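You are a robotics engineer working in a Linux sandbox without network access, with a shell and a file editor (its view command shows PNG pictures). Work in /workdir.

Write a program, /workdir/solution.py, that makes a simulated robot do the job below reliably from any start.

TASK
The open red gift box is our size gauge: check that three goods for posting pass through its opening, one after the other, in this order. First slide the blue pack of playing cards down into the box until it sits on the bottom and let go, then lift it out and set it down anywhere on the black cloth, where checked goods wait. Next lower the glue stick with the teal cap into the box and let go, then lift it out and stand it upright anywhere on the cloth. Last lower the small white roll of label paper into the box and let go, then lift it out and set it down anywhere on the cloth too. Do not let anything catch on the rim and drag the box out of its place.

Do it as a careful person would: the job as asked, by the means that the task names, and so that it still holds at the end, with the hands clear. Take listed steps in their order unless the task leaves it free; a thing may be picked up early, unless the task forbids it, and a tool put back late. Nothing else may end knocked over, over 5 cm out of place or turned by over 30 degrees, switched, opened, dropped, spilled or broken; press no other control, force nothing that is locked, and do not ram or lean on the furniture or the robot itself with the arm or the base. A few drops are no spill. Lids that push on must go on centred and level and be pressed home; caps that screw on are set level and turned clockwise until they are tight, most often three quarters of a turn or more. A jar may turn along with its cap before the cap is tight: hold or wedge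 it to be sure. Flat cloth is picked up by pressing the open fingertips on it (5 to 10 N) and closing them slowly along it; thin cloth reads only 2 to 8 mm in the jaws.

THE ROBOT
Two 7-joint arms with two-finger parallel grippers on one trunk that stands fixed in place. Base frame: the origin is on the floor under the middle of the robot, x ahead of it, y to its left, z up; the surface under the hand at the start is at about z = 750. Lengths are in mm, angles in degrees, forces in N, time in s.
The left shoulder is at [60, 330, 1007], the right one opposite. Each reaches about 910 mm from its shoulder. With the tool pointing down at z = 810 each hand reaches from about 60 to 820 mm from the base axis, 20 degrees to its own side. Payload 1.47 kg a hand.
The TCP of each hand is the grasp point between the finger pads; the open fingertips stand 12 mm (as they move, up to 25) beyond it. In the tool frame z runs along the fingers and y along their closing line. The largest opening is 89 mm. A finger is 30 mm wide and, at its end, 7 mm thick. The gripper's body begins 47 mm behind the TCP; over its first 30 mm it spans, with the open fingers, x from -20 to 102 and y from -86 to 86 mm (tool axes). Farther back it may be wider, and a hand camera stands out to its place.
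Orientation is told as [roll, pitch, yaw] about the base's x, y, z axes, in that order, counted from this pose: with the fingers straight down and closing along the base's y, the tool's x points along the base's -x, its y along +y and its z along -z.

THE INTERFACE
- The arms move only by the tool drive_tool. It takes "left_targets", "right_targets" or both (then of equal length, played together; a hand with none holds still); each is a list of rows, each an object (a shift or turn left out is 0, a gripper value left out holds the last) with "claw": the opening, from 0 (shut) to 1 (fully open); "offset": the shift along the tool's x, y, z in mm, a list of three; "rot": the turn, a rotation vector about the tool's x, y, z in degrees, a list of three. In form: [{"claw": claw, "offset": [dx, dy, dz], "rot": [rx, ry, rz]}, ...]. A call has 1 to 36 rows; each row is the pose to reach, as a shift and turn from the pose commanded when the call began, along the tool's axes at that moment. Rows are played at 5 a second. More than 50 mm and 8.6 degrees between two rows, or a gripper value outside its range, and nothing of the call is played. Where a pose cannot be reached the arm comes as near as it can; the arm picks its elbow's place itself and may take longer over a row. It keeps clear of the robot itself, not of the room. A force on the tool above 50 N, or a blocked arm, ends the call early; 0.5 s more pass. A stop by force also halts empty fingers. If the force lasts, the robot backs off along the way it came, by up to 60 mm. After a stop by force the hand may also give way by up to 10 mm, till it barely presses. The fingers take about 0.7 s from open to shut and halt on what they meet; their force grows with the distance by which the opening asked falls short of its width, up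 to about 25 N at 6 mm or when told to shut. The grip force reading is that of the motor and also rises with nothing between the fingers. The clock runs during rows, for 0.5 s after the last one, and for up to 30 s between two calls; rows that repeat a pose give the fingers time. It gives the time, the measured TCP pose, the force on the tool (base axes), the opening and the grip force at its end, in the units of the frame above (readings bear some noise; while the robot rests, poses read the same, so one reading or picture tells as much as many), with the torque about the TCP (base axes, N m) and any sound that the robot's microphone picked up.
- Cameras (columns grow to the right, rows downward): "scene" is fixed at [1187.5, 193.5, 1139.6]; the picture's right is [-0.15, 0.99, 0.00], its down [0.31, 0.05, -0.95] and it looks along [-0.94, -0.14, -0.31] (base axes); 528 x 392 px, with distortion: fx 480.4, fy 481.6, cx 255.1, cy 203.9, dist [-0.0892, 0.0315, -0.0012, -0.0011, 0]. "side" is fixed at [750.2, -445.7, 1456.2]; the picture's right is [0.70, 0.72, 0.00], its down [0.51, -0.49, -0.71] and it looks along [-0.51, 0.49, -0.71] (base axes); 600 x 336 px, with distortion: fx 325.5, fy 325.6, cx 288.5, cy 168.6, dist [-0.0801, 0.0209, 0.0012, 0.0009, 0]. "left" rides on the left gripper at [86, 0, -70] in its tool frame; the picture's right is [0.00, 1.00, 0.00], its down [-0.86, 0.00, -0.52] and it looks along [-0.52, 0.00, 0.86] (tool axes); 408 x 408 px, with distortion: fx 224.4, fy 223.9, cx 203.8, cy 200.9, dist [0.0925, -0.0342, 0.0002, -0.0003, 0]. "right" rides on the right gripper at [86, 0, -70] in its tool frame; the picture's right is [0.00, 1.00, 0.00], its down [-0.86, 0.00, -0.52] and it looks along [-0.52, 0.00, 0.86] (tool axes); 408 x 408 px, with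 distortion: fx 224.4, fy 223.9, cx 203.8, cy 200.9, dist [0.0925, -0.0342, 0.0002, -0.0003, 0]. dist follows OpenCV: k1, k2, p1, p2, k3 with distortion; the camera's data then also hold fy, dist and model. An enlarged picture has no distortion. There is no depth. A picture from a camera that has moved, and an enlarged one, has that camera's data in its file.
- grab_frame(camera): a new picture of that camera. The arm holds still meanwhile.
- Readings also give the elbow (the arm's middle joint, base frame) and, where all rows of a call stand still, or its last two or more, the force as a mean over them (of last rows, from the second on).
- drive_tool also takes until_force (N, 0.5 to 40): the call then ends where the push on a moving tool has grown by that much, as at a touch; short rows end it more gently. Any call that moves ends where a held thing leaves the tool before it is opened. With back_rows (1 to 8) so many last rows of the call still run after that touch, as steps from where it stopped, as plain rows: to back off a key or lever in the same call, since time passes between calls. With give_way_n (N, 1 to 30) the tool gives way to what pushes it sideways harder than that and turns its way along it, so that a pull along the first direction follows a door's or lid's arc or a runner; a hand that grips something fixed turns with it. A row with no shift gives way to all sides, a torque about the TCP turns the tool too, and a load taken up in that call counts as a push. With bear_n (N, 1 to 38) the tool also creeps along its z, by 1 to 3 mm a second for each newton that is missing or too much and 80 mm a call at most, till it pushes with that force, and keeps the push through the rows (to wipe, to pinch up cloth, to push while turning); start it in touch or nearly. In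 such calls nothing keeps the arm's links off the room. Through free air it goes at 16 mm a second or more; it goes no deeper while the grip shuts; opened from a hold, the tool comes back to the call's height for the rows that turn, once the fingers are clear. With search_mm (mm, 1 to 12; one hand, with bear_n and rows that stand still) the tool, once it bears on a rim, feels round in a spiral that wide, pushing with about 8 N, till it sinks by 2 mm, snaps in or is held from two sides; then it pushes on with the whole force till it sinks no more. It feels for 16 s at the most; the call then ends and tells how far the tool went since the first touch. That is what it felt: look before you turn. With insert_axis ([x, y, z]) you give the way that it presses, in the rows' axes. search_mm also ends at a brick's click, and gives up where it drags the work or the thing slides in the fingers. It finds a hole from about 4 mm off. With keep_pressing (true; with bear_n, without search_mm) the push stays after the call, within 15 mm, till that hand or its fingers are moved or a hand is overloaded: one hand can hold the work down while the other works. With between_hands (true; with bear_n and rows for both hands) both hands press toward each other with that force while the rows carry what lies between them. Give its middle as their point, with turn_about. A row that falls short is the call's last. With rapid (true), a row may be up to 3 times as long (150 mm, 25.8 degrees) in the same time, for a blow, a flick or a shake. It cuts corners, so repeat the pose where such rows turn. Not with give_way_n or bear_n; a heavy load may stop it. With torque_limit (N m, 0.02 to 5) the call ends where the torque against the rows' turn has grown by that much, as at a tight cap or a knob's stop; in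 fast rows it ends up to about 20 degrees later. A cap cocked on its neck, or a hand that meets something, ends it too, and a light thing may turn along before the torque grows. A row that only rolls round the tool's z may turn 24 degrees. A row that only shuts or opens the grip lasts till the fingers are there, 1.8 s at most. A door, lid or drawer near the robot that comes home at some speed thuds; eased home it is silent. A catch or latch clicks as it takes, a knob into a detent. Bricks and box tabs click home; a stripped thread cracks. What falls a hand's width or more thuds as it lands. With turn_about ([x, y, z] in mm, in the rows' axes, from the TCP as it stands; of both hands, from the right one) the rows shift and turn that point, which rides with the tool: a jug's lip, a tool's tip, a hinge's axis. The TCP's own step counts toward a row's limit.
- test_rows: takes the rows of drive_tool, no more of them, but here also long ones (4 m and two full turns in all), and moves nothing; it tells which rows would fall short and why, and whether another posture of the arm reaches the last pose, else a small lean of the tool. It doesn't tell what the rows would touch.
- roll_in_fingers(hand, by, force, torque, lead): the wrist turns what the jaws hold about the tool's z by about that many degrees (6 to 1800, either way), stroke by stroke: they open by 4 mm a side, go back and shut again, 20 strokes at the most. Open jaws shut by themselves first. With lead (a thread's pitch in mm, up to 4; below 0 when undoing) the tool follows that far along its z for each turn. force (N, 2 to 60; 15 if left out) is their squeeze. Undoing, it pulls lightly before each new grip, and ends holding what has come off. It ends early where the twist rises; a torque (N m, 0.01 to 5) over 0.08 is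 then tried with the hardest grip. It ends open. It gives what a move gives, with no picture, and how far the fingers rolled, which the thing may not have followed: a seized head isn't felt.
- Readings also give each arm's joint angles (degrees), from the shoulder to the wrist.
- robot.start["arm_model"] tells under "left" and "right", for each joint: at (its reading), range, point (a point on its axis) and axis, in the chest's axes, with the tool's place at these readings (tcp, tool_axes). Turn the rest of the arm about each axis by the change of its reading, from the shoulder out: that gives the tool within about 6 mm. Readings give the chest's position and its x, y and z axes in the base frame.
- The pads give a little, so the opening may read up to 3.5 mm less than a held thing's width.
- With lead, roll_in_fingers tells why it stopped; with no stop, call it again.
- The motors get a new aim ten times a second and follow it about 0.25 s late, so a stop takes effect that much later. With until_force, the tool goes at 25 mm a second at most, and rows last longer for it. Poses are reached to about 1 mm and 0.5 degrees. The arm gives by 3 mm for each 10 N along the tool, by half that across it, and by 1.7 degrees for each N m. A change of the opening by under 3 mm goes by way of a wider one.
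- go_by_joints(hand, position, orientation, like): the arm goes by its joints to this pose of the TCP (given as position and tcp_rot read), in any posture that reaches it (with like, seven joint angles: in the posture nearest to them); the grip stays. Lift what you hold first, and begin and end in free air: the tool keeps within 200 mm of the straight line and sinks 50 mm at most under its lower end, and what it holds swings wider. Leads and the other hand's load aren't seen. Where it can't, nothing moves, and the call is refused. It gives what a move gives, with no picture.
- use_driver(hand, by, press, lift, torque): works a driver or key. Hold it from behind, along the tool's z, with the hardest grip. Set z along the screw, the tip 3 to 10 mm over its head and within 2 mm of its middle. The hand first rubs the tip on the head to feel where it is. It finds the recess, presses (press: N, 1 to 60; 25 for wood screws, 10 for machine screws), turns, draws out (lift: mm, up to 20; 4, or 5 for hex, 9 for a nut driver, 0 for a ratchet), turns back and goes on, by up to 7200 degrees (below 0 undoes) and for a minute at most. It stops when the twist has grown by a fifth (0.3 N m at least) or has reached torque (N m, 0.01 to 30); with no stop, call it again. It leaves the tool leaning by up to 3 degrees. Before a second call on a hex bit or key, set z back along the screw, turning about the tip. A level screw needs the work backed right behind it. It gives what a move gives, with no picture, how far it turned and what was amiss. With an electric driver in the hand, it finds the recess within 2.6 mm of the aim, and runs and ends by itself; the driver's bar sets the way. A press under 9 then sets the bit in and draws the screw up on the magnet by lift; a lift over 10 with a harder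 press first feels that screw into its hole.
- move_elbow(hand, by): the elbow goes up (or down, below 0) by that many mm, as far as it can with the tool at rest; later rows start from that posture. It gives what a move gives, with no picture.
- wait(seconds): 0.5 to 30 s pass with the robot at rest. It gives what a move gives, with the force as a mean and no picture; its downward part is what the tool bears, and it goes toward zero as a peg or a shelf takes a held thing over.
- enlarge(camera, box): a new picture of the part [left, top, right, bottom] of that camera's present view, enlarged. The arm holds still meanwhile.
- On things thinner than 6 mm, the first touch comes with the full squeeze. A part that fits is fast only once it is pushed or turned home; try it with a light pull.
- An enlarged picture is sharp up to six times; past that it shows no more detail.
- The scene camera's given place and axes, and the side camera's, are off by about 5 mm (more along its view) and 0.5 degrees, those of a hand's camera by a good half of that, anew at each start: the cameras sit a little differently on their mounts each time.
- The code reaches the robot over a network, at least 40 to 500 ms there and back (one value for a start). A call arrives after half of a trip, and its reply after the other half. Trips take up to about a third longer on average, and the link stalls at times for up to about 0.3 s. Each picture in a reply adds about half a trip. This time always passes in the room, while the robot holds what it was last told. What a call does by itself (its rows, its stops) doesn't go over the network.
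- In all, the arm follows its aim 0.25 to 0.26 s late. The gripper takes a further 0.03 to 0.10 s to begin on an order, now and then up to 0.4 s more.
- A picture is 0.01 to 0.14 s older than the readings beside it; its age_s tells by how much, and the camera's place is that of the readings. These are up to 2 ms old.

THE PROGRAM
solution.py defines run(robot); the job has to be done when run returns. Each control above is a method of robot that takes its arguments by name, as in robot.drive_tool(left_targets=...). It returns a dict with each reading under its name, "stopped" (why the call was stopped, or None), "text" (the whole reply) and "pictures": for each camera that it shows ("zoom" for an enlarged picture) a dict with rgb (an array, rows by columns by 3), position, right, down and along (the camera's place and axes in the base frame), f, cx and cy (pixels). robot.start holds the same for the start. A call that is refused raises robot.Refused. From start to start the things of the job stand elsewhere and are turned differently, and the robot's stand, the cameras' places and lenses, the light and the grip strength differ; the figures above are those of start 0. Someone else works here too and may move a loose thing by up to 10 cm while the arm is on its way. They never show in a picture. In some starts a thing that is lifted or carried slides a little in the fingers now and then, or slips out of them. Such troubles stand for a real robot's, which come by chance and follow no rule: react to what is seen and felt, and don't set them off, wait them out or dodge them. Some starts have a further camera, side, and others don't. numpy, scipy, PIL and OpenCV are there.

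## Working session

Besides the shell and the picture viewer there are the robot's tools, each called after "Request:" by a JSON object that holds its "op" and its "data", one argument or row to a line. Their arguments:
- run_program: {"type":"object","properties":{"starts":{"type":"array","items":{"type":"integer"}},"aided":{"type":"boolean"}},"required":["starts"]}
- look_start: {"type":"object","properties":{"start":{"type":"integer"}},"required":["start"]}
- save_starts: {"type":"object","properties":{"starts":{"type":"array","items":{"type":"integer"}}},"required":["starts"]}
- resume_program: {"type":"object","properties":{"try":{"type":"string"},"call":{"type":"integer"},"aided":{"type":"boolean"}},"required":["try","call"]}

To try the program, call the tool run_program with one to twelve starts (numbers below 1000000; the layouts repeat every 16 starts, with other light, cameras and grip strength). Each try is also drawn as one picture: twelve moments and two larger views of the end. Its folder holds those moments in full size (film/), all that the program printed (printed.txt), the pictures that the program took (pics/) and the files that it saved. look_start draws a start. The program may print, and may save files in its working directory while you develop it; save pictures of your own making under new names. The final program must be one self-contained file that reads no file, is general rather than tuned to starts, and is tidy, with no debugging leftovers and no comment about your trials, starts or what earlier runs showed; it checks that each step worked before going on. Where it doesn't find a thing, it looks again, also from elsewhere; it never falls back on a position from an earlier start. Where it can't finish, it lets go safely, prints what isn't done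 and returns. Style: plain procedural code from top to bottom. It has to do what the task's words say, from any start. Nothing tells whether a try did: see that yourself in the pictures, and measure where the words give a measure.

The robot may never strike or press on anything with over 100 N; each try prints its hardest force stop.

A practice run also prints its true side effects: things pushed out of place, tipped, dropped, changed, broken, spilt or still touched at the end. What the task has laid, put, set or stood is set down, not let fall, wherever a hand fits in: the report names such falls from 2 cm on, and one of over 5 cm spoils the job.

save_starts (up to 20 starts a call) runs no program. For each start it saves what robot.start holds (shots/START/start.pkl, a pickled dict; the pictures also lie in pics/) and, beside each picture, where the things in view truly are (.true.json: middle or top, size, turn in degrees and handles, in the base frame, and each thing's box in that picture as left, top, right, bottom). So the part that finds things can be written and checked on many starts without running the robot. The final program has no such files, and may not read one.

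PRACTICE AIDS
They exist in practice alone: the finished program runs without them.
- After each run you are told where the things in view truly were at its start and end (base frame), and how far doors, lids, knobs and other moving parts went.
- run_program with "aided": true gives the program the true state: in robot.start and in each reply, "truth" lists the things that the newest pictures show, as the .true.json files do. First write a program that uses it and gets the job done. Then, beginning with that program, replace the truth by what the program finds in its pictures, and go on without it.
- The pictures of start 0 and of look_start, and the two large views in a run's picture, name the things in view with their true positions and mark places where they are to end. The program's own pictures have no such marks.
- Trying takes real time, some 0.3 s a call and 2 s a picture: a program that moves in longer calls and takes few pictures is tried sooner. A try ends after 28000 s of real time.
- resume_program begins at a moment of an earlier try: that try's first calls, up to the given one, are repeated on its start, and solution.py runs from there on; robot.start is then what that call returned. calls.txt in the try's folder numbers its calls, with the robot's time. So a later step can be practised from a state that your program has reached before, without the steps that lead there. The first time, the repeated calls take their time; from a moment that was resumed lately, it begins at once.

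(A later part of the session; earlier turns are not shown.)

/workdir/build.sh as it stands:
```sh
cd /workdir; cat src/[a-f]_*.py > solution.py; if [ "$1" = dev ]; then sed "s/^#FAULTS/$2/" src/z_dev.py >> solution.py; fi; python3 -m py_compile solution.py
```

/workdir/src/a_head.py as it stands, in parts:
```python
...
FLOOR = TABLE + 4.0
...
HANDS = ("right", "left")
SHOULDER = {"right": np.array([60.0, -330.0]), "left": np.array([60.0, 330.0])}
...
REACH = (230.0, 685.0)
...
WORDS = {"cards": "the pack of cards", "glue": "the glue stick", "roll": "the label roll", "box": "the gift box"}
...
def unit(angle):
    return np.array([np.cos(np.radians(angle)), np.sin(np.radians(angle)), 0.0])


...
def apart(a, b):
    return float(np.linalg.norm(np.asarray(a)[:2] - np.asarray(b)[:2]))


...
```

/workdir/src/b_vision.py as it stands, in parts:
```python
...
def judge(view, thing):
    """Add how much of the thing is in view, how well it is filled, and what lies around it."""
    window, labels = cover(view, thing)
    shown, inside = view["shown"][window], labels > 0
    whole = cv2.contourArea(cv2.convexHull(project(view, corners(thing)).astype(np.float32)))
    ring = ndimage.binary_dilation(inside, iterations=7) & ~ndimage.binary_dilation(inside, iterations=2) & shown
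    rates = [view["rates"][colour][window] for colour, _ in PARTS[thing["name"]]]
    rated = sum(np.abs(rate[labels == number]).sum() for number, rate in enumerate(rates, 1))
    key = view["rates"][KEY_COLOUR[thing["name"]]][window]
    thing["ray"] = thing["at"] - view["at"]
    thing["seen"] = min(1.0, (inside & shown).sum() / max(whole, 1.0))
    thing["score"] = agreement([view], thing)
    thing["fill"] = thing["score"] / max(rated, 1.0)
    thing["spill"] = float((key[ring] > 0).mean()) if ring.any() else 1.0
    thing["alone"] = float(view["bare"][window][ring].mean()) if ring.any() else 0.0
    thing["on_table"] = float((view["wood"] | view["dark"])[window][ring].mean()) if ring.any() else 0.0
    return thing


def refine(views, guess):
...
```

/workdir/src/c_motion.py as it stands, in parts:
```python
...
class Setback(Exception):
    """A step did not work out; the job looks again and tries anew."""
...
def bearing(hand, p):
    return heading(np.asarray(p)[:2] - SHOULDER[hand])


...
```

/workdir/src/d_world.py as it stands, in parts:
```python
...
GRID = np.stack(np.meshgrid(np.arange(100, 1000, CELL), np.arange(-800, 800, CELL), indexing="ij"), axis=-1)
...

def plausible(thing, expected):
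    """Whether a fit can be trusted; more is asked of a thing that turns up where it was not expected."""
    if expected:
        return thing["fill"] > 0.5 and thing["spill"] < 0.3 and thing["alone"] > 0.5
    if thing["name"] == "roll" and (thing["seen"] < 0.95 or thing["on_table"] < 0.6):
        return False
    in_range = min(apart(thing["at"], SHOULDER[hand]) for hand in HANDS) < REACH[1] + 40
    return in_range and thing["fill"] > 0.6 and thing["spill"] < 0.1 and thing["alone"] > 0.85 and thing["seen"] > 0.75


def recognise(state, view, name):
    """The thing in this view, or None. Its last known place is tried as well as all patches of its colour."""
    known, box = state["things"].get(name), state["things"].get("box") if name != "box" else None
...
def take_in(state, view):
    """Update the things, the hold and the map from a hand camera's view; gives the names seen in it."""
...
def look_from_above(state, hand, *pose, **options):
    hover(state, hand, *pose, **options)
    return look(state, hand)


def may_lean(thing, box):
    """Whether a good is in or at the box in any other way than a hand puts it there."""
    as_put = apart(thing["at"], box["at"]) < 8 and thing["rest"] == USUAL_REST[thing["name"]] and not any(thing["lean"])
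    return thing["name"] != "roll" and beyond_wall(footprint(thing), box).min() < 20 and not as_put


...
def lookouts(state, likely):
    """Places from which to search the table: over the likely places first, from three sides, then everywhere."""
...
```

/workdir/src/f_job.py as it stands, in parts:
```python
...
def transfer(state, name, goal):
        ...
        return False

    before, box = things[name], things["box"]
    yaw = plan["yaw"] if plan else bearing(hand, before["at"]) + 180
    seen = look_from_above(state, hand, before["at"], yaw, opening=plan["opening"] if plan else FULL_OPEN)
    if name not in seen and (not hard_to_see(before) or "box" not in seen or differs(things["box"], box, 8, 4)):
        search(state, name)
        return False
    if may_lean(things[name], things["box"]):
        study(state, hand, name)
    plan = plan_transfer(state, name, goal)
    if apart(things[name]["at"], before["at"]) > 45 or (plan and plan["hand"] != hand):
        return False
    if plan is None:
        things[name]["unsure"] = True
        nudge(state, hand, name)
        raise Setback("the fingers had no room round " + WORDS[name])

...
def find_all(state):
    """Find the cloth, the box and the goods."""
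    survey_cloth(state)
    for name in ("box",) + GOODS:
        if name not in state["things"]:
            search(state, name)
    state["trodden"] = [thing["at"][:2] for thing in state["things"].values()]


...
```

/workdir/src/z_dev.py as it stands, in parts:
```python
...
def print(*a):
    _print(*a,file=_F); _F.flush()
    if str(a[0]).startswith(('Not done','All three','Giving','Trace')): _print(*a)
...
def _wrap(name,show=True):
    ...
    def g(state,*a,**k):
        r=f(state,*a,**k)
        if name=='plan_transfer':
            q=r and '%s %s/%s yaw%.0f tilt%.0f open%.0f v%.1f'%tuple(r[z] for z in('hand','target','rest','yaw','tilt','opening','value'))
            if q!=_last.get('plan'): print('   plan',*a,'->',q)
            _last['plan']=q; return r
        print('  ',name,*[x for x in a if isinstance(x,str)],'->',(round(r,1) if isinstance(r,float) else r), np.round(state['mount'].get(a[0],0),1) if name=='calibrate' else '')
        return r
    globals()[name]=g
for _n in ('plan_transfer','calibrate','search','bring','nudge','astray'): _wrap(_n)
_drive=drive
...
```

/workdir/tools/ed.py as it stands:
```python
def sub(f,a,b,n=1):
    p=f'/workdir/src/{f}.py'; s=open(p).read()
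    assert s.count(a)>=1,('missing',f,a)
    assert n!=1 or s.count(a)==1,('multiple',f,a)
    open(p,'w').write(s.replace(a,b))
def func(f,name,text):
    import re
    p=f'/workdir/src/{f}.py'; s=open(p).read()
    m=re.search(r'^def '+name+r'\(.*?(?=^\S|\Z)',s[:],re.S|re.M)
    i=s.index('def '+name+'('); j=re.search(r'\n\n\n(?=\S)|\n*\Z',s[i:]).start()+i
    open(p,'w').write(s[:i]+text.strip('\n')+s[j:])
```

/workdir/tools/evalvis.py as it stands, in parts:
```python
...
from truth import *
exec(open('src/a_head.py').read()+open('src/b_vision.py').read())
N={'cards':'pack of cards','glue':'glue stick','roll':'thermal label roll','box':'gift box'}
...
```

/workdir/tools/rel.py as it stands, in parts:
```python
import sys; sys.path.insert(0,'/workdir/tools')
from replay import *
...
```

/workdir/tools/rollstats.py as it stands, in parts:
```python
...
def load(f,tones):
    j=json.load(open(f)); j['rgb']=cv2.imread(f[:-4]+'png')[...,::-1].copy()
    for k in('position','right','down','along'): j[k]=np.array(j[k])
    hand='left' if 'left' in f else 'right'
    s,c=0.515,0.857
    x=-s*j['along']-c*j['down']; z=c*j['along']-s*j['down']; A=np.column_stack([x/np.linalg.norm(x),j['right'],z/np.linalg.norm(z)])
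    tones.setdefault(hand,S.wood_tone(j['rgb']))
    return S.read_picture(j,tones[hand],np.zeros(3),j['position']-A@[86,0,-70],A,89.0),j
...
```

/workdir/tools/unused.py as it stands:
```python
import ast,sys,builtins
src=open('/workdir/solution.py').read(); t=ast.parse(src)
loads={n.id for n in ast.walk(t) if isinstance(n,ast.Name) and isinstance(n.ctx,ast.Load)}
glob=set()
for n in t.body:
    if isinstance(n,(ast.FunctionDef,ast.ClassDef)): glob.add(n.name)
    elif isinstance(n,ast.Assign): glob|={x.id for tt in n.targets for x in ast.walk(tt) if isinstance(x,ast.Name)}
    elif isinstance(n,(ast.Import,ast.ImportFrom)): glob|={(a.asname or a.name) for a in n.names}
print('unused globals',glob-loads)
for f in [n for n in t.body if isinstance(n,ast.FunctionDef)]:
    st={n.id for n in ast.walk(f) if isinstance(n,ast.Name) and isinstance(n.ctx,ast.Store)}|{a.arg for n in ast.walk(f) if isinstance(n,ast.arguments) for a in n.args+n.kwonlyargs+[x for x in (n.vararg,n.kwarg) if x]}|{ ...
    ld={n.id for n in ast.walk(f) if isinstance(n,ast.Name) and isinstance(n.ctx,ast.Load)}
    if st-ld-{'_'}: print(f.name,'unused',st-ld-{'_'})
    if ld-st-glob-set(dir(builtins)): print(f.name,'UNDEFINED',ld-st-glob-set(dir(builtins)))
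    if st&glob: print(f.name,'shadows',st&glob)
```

```bash
cd /workdir && cat > /tmp/rs.py <<'EOF'
import pickle,numpy as np,cv2
from scipy import ndimage
R=pickle.load(open('/workdir/out/rolls.pkl','rb'))
for r in R:
    ins=r['labels']>0
    ring=ndimage.binary_dilation(ins,iterations=7)&~ndimage.binary_dilation(ins,iterations=2)&r['shown']
    r['step']=np.median(r['shade'][ins&r['shown']])-np.median(r['shade'][ring])
    r['ring']=np.exp(np.median(r['shade'][ring]))
R.sort(key=lambda r:r['step'])
print(np.round(np.percentile([r['step'] for r in R],[0,5,10,20,30,50,100]),2))
T=[]
for r in R[:112]:
    t=cv2.resize(r['crop'][...,::-1],(82,82)); cv2.putText(t,'%.2f %.1f%s'%(r['step'],r['ring'],'*'*int(r['strict'])),(1,10),0,0.36,(0,255,255),1); cv2.putText(t,'%s %d,%d'%(r['f'].split('start')[1][:3],*r['t']['at'][:2]),(1,79),0,0.3,(0,255,255),1); T.append(t)
cv2.imwrite('/workdir/out/sheet.png',np.vstack([np.hstack(T[i:i+16]) for i in range(0,112,16)]))
EOF
python3 /tmp/rs.py
```

```text
[-0.17  0.24  0.36  0.55  0.66  0.94  2.31]
```

View /workdir/out/sheet.png

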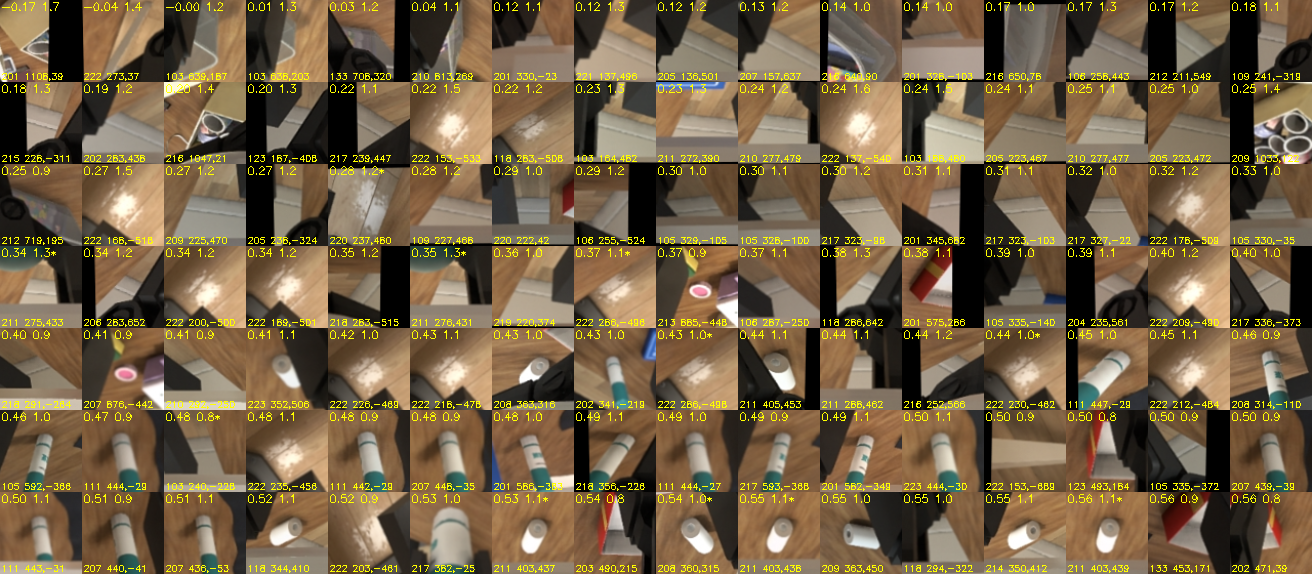

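```bash
cd /workdir && cat > /tmp/fix3.py <<'EOF'
import sys; sys.path.insert(0,'/workdir/tools')
from ed import *
sub('b_vision','''    thing["on_table"] = float((view["wood"] | view["dark"])[window][ring].mean()) if ring.any() else 0.0
''','''    thing["on_table"] = float((view["wood"] | view["dark"])[window][ring].mean()) if ring.any() else 0.0
    light = view["light"][window]
    thing["contrast"] = float(np.median(light[inside]) / np.median(light[ring])) if ring.any() else 0.0
''')
func('d_world','plausible','''
def plausible(thing, expected):
    """Whether a fit can be trusted; more is asked of a thing that turns up where it was not expected."""
    if thing["at"][0] < 170 or (thing["name"] == "roll" and thing["contrast"] < 1.35):
        return False
    if expected:
        return thing["fill"] > 0.5 and thing["spill"] < 0.3 and thing["alone"] > 0.5
    if thing["name"] == "roll" and (thing["seen"] < 0.95 or thing["on_table"] < 0.6):
        return False
    in_range = min(apart(thing["at"], SHOULDER[hand]) for hand in HANDS) < REACH[1] + 40
    return in_range and thing["fill"] > 0.6 and thing["spill"] < 0.1 and thing["alone"] > 0.85 and thing["seen"] > 0.75
''')
func('d_world','search','''
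def is_real(state, name, hand, p, yaw):
    """A reflection can pass for the white roll, but it moves along when the camera steps aside from its lookout."""
    found = state["things"][name]
    if name != "roll" or found["ground"] == FLOOR:
        return True
    aside = unit(bearing(hand, p) + 90)
    aside *= 60 if aside @ found["ray"] > 0 else -60
    seen = look_from_above(state, hand, p + aside, yaw, 260.0)
    return name in seen and apart(state["things"][name]["at"], found["at"]) < 20


def search(state, name):
    """Look for a thing where it was last, in the box if that is close by, and then all over the table."""
    things = state["things"]
    known, box = things.get(name), things.get("box")
    likely = [known["at"]] if known else []
    if known and box and 40 < apart(known["at"], box["at"]) < 200:
        likely.append(box["at"])
    for count, (hand, p, yaw) in enumerate(lookouts(state, likely)):
        if known:
            things[name] = dict(known, unsure=True, lost=count >= 3)
        if name in look_from_above(state, hand, p, yaw, 260.0) and is_real(state, name, hand, p, yaw):
            return
        things.pop(name, None)
        if known:
            things[name] = dict(known, unsure=True)
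    raise Setback(WORDS[name] + " is not to be found")
''')
sub('f_job','''    state["trodden"] = [thing["at"][:2] for thing in state["things"].values()]
''','''    state["trodden"] = [state["things"][name]["at"][:2] for name in ("box", "cards", "glue")]
''')
sub('f_job','''    if may_lean(things[name], things["box"]):
''','''    if name == "roll" and apart(things[name]["at"], before["at"]) > 20:
        search(state, name)
        return False
    if may_lean(things[name], things["box"]):
''')
EOF
python3 /tmp/fix3.py && sed -n '/^def search/,/^def survey/p;/^def recognise/,/^def discount/p' src/d_world.py && grep -n "unsure\|lost" src/[a-f]*.py
```

```text
def recognise(state, view, name):
    """The thing in this view, or None. Its last known place is tried as well as all patches of its colour."""
    known, box = state["things"].get(name), state["things"].get("box") if name != "box" else None
    options = [best_fit([view], name, pixel, box) for pixel in patches(view, name)]
    options = [thing for thing in options if thing["seen"] > 0.75]
    if known and judge(view, dict(known))["seen"] > (0.3 if name == "box" else 0.7):
        again = refine([view], resting(name, known["rest"], known["at"], known["yaw"], ground_at(known["at"], box)))
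        if box is None or over_wall(again, box) < 6:
            options.append(dict(again, score=again["score"] * (1.15 if again["spill"] < 0.03 else 1.0)))
    distances = [apart(thing["at"], known["at"]) if known else np.inf for thing in options]
    options = [thing for thing, distance in zip(options, distances) if plausible(thing, distance < 160)
               and (distance < 250 or not known or known.get("lost"))]
    if name == "roll" and not options and known and box and (known["ground"] == FLOOR or known.get("unsure")):
        return roll_in_box(view, box)
    return max(options, key=lambda thing: thing["score"] * np.sum(thing["ray"] ** 2), default=None)


def discount_lining(view, box):
def search(state, name):
    """Look for a thing where it was last, in the box if that is close by, and then all over the table."""
    things = state["things"]
    known, box = things.get(name), things.get("box")
    likely = [known["at"]] if known else []
    if known and box and 40 < apart(known["at"], box["at"]) < 200:
        likely.append(box["at"])
    for count, (hand, p, yaw) in enumerate(lookouts(state, likely)):
        if known:
            things[name] = dict(known, unsure=True, lost=count >= 3)
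        if name in look_from_above(state, hand, p, yaw, 260.0) and is_real(state, name, hand, p, yaw):
            return
        things.pop(name, None)
        if known:
            things[name] = dict(known, unsure=True)
    raise Setback(WORDS[name] + " is not to be found")


def survey_cloth(state):
src/c_motion.py:70:        state["things"][held["name"]] = dict(fallen, unsure=True)
src/d_world.py:69:               and (distance < 250 or not known or known.get("lost"))]
src/d_world.py:70:    if name == "roll" and not options and known and box and (known["ground"] == FLOOR or known.get("unsure")):
src/d_world.py:194:    state["things"][name]["unsure"] = True
src/d_world.py:234:            things[name] = dict(known, unsure=True, lost=count >= 3)
src/d_world.py:239:            things[name] = dict(known, unsure=True)
src/f_job.py:16:    state["things"][name] = dict(thing, unsure=True)
src/f_job.py:78:    state["things"][held["name"]] = dict(placed, unsure=True)
src/f_job.py:144:        if things[needed].get("unsure"):
src/f_job.py:167:        things[name]["unsure"] = True
```

```bash
cd /workdir && cat > /tmp/fix4.py <<'EOF'
import sys; sys.path.insert(0,'/workdir/tools')
from ed import *
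sub('d_world','''def plausible(thing, expected):
    """Whether a fit can be trusted; more is asked of a thing that turns up where it was not expected."""
    if thing["at"][0] < 170 or (thing["name"] == "roll" and thing["contrast"] < 1.35):
        return False
    if expected:
''','''def plausible(thing, distance):
    """Whether a fit can be trusted; more is asked of it, the greater its distance from the thing's last place."""
    if thing["at"][0] < 170 or (thing["name"] == "roll" and distance > 15 and thing["contrast"] < 1.5):
        return False
    if distance < 160:
''')
sub('d_world','plausible(thing, distance < 160)','plausible(thing, distance)')
sub('d_world','''            things[name] = dict(known, unsure=True, lost=count >= 3)
''','''            known.update(unsure=True, lost=count >= 3)
''')
sub('d_world','''        things.pop(name, None)
        if known:
            things[name] = dict(known, unsure=True)
''','''        if known:
            things[name] = known
        else:
            things.pop(name, None)
''')
sub('z_dev',"for _n in ('plan_transfer','calibrate','search','bring','nudge','astray')","for _n in ('plan_transfer','calibrate','search','bring','nudge','astray','is_real')")
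sub('z_dev',"        print('  ',name,*[x","        if name=='is_real' and a[0]!='roll': return r\n        print('  ',name,*[x")
EOF
python3 /tmp/fix4.py && sh build.sh && python3 tools/unused.py && cat > tools/rolltest.py <<'EOF'
# first-sight roll detections (no prior) in every high picture of the given runs; lists those far from any steady place
import sys,glob,numpy as np,cv2
sys.path.insert(0,'/workdir'); sys.path.insert(0,'/workdir/tools'); import solution as S
from rollstats import load
from multiprocessing import Pool
def one(d):
    out=[];tones={}
    for f in sorted(glob.glob(d+'/pics/*_left.json')+glob.glob(d+'/pics/*_right.json')):
        v,j=load(f,tones)
        if v['tcp'][2]<885: continue
        st={'things':{},'held':None,'map':np.zeros(S.GRID.shape[:2],np.uint8)}
        S.take_in(st,v); t=st['things'].get('roll')
        if t: out.append((d[-3:],f.split('/')[-1][:5],np.round(t['at'][:2]).astype(int).tolist(),round(t['contrast'],2),round(t['fill'],2)))
    return out
if __name__=='__main__':
    ds=[d for r in sys.argv[1:] for d in sorted(glob.glob('/workdir/runs/%s_start*'%r))]
    R=sum(Pool(2).map(one,ds),[]); print(len(R))
    for r in sorted(R,key=lambda r:r[3])[:22]: print(r)
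EOF
time python3 tools/rolltest.py 024 025
```

```text
unused globals {'run'}
196
('222', '234_r', [286, -498], 1.54, np.float32(0.72))
('222', '161_r', [231, -462], 1.56, np.float32(0.78))
('223', '108_l', [351, 503], 1.6, np.float32(1.0))
('208', '018_r', [360, 315], 1.7, np.float32(0.98))
('211', '071_r', [404, 437], 1.71, np.float32(0.99))
('211', '069_r', [404, 438], 1.73, np.float32(0.98))
('207', '099_l', [355, 512], 1.75, np.float32(1.0))
('211', '114_r', [404, 439], 1.75, np.float32(0.99))
('211', '112_r', [404, 438], 1.79, np.float32(0.99))
('218', '033_l', [454, 433], 1.79, np.float32(0.98))
('223', '111_l', [351, 505], 1.79, np.float32(1.0))
('204', '028_l', [343, 501], 1.81, np.float32(0.97))
('210', '016_r', [541, 268], 1.81, np.float32(1.0))
('220', '026_l', [343, 513], 1.83, np.float32(0.99))
('202', '033_l', [455, 422], 1.84, np.float32(0.97))
('207', '084_l', [354, 514], 1.9, np.float32(0.99))
('223', '097_l', [352, 505], 1.91, np.float32(1.0))
('223', '027_l', [356, 511], 1.95, np.float32(1.0))
('209', '028_l', [362, 449], 1.96, np.float32(1.0))
('216', '081_r', [380, 148], 1.96, np.float32(0.91))
('223', '105_l', [351, 504], 2.02, np.float32(1.0))
('208', '015_r', [361, 318], 2.04, np.float32(0.98))
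real	1m56.875s
user	3m41.945s
sys	0m0.382s
```

```bash
cd /workdir && sh build.sh dev && sed -i 's/thing\["contrast"\] < 1.5/thing["contrast"] < 0.0/' solution.py && grep -n '"contrast"' solution.py
```

```text
285:    thing["contrast"] = float(np.median(light[inside]) / np.median(light[ring])) if ring.any() else 0.0
651:    if thing["at"][0] < 170 or (thing["name"] == "roll" and distance > 15 and thing["contrast"] < 0.0):
```

Request:
{"op": "run_program", "data": {
  "starts": [222,220],
  "aided": true
}}

```text
start 222: the program ran to its end; ended at 402 s after 203 calls; force stops 0; side effects: none; picture: runs/026_start222/film.png
truly, at the start (base frame, mm): pack of cards middle [457.0, -67.0, 759.0], turned 167.0 degrees; gift box top [498.0, 77.0, 754.0], turned 76.0 degrees; work cloth middle [717.0, -139.0, 751.0]; glue stick middle [485.0, -401.0, 798.0], turned 98.0 degrees; gift box middle [498.0, 77.0, 771.0], turned 76.0 degrees; thermal label roll middle [446.0, 505.0, 766.0], turned 170.0 degrees; checked sticker pack middle [756.0, 190.0, 777.0], turned -135.0 degrees; star sticker book middle [764.0, 189.0, 775.0], turned -135.0 degrees; rosebud sticker pack middle [765.0, 203.0, 777.0], turned -135.0 degrees; posy sticker pack middle [768.0, 196.0, 778.0], turned -135.0 degrees; tulip sticker pack middle [766.0, 208.0, 776.0], turned -135.0 degrees; pebble sticker pack middle [777.0, 153.0, 783.0], turned -135.0 degrees; night sticker pack middle [764.0, 215.0, 771.0], turned -135.0 degrees; lilac sticker pack middle [761.0, 218.0, 769.0], turned -135.0 degrees; pond sticker pack middle [761.0, 220.0, 769.0], turned -135.0 degrees; sprig sticker pack middle [770.0, 203.0, 776.0], turned -135.0 degrees
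truly, at the end (base frame, mm): pack of cards middle [666.0, -246.0, 761.0], turned 53.0 degrees; gift box top [498.0, 77.0, 754.0], turned 76.0 degrees; work cloth middle [717.0, -139.0, 751.0]; glue stick middle [668.0, -103.0, 800.0], turned 104.0 degrees; gift box middle [498.0, 77.0, 771.0], turned 76.0 degrees; thermal label roll middle [660.0, 0.0, 767.0], turned -74.0 degrees; pen case lid middle [811.0, -46.0, 772.0], turned to -0.0 degrees (shut 0.0, open 115.0); pen case middle [811.0, -46.0, 757.0], turned -90.0 degrees; eraser middle [889.0, -30.0, 756.0], turned -72.0 degrees; mini glue bottle middle [878.0, 17.0, 761.0], turned -156.0 degrees; mini memo pad middle [912.0, -28.0, 755.0], turned -72.0 degrees; rosy sticker pack middle [788.0, 139.0, 789.0], turned -135.0 degrees; memo block middle [875.0, 41.0, 752.0], turned -164.0 degrees; narrow dotted washi tape middle [891.0, 99.0, 813.0], turned -59.0 degrees; memo flag pack middle [841.0, 76.0, 751.0], turned -161.0 degrees; open-fronted desk box middle [969.0, -87.0, 782.0], turned -91.0 degrees
truly, parts that move: pen case lid turns from 0 (shut) to 115 (open) degrees: -0 at the start, -0 to -0 on the way, -0 at the end; resin lamp drawer slides from 0 (shut) to 105 (open) mm: 0 at the start, 0 to 0 on the way, 0 at the end; resin lamp switch slides from 0 (shut) to 12 (open) mm: 0 at the start, 0 to 0 on the way, 0 at the end
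All three goods have passed through the box and wait on the cloth.

start 220: the program ran to its end; ended at 305 s after 156 calls; force stops 0; side effects: none; picture: runs/026_start220/film.png
truly, at the start (base frame, mm): pack of cards middle [352.0, -163.0, 759.0], turned -38.0 degrees; gift box top [353.0, 115.0, 754.0], turned 59.0 degrees; work cloth middle [667.0, -139.0, 751.0]; glue stick middle [397.0, -391.0, 798.0], turned 16.0 degrees; gift box middle [353.0, 115.0, 771.0], turned 59.0 degrees; thermal label roll middle [345.0, 508.0, 766.0], turned -42.0 degrees; checked sticker pack middle [706.0, 190.0, 777.0], turned -135.0 degrees; star sticker book middle [714.0, 189.0, 775.0], turned -135.0 degrees; pebble sticker pack middle [727.0, 153.0, 783.0], turned -135.0 degrees; rosebud sticker pack middle [715.0, 203.0, 777.0], turned -135.0 degrees; posy sticker pack middle [718.0, 196.0, 778.0], turned -135.0 degrees; tulip sticker pack middle [716.0, 208.0, 776.0], turned -135.0 degrees; rosy sticker pack middle [738.0, 139.0, 789.0], turned -135.0 degrees; sprig sticker pack middle [720.0, 203.0, 776.0], turned -135.0 degrees; night sticker pack middle [714.0, 215.0, 771.0], turned -135.0 degrees; bunny sticker pack middle [733.0, 184.0, 784.0], turned -135.0 degrees
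truly, at the end (base frame, mm): pack of cards middle [604.0, -248.0, 761.0], turned 23.0 degrees; gift box top [353.0, 115.0, 754.0], turned 59.0 degrees; work cloth middle [667.0, -139.0, 751.0]; glue stick middle [622.0, -108.0, 800.0], turned 22.0 degrees; gift box middle [353.0, 115.0, 771.0], turned 59.0 degrees; thermal label roll middle [581.0, 15.0, 767.0], turned 164.0 degrees; pen case lid middle [761.0, -46.0, 772.0], turned to -0.0 degrees (shut 0.0, open 115.0); pen case middle [761.0, -46.0, 757.0], turned -90.0 degrees; eraser middle [839.0, -30.0, 756.0], turned -72.0 degrees; mini glue bottle middle [828.0, 17.0, 761.0], turned -156.0 degrees; rosy sticker pack middle [738.0, 139.0, 789.0], turned -135.0 degrees; narrow dotted washi tape middle [841.0, 99.0, 813.0], turned -59.0 degrees; wide cloud washi tape middle [912.0, 12.0, 829.0], turned -72.0 degrees; wash washi tape middle [842.0, 112.0, 823.0], turned 102.0 degrees; mini memo pad middle [862.0, -28.0, 755.0], turned -72.0 degrees; landscape sticker pack middle [742.0, 146.0, 788.0], turned -135.0 degrees
truly, parts that move: pen case lid turns from 0 (shut) to 115 (open) degrees: -0 at the start, -0 to -0 on the way, -0 at the end; resin lamp drawer slides from 0 (shut) to 105 (open) mm: 0 at the start, 0 to 0 on the way, 0 at the end
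All three goods have passed through the box and wait on the cloth.
```

```bash
cd /workdir && for s in 222 220; do echo == $s; grep -E "roll|Setback|Giving|Trace" runs/026_start$s/dev.txt | cut -c1-140 | sed -e 's/| box [^|]*//; s/| cards [^|]*//; s/| glue [^|]*//' | head -50; done
```

```text
== 222
L7 #16 31s r [316, -509, 1009] w89 | roll -159,-1002 -90°
L8 #19 34s r [280, -558, 1010] w89 | roll -187,-1048 77°
   is_real roll right -> False 
L11 #28 51s l [483, -24, 1010] w89 | roll -1,1 -2°
   is_real roll left -> False 
L14 #34 61s l [369, 302, 1011] w89 | roll -1,2 -1°
L15 #36 63s l [376, 362, 1010] w89 | roll -0,1 0°
   is_real roll left -> True 
   search roll -> None 
Setback: the glue stick slipped out of the fingers
L32 #101 196s r [532, -182, 1010] w31 | roll 0,3 -11°
L36 #113 222s r [465, -139, 930] w24 | roll -0,9 -5° || held glue x-2.4 z22.0 p65.0 (true x-2.4 z22.0 t0)
   plan roll box -> left box/lying yaw165 tilt0 open55 v14.3
L46 #161 317s l [393, 529, 900] w55 | roll 1,1 -1°
   plan roll box -> left box/lying yaw169 tilt0 open55 v14.5
L47 #164 321s l [447, 506, 815] w55 glance roll True fill 1.00 shift 0.9 seen 1.00
L48 #169 332s l [499, 76, 854] w31 || held roll x-0.8 z11.7 p0.0 (true x-0.3 z11.9 t0)
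L49 #176 345s l [446, 90, 900] w45 | roll 0,1 2°
   bring roll box -> None 
   plan roll cloth -> left cloth/lying yaw-192 tilt0 open55 v13.9
L50 #178 349s l [446, 90, 900] w55 | roll 0,1 -1°
   plan roll cloth -> left cloth/lying yaw-195 tilt0 open55 v13.9
L51 #185 366s l [660, 0, 852] w31 || held roll x0.1 z11.1 p0.0 (true x0.4 z11.4 t1)
L52 #193 380s l [650, -37, 900] w51 | roll 1,-1 1°
   bring roll cloth -> None 
L54 #201 399s r [665, -74, 1010] w44 | roll 1,-1 0°
L55 #203 402s r [684, -127, 1010] w44 | roll 0,0 -0°
   is_real roll right -> True 
   search roll -> None 
== 220
L9 #21 40s l [295, 95, 1009] w88 | roll -2,5 0°
L10 #24 43s l [335, 137, 1010] w88 | roll -2,5 -0°
   is_real roll left -> True 
   search roll -> None 
   plan roll box -> left box/lying yaw-222 tilt0 open55 v14.2
   calibrate left roll -> None [-0.   0.   0.4]
   plan roll box -> left box/lying yaw-42 tilt0 open55 v14.4
L33 #115 225s l [385, 476, 901] w55 | roll 1,0 0°
   plan roll box -> left box/lying yaw-42 tilt0 open55 v14.5
L34 #119 232s l [346, 508, 815] w55 glance roll True fill 0.95 shift 0.6 seen 1.00
L35 #124 244s l [353, 115, 852] w31 || held roll x-0.0 z11.3 p0.0 (true x0.5 z11.1 t2)
L36 #131 255s l [306, 143, 900] w45 | roll -1,1 0°
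   bring roll box -> None 
   plan roll cloth -> left cloth/lying yaw-211 tilt0 open55 v13.9
L37 #133 259s l [306, 145, 900] w55 | roll -0,2 0°
L38 #141 275s l [580, 14, 853] w31 || held roll x-0.2 z11.3 p0.0 (true x0.9 z11.3 t1)
L39 #148 288s l [528, 30, 900] w51 | roll -0,1 0°
   bring roll cloth -> None 
L41 #154 302s r [620, -42, 1012] w44 | roll 0,-1 -1°
L42 #156 305s r [652, -91, 1010] w44 | roll 1,-1 0°
   is_real roll right -> True 
   search roll -> None 
```

```bash
cd /workdir && cat > /tmp/fix5.py <<'EOF'
import sys; sys.path.insert(0,'/workdir/tools')
from ed import *
sub('d_world','''    aside *= 60 if aside @ found["ray"] > 0 else -60
    seen = look_from_above(state, hand, p + aside, yaw, 260.0)
''','''    towards = aside @ found["ray"] / 2
    seen = look_from_above(state, hand, p + aside * np.copysign(max(abs(towards), 60), towards), yaw, 260.0)
''')
EOF
python3 /tmp/fix5.py && sh build.sh && python3 tools/unused.py && awk 'length>120 {print FNR": "length}' solution.py; grep -c "contrast\"\] < 1.5" solution.py; grep -n "open(\|pickle\|truth" solution.py; cp solution.py clean_027.py.txt
```

```text
unused globals {'run'}
1
```

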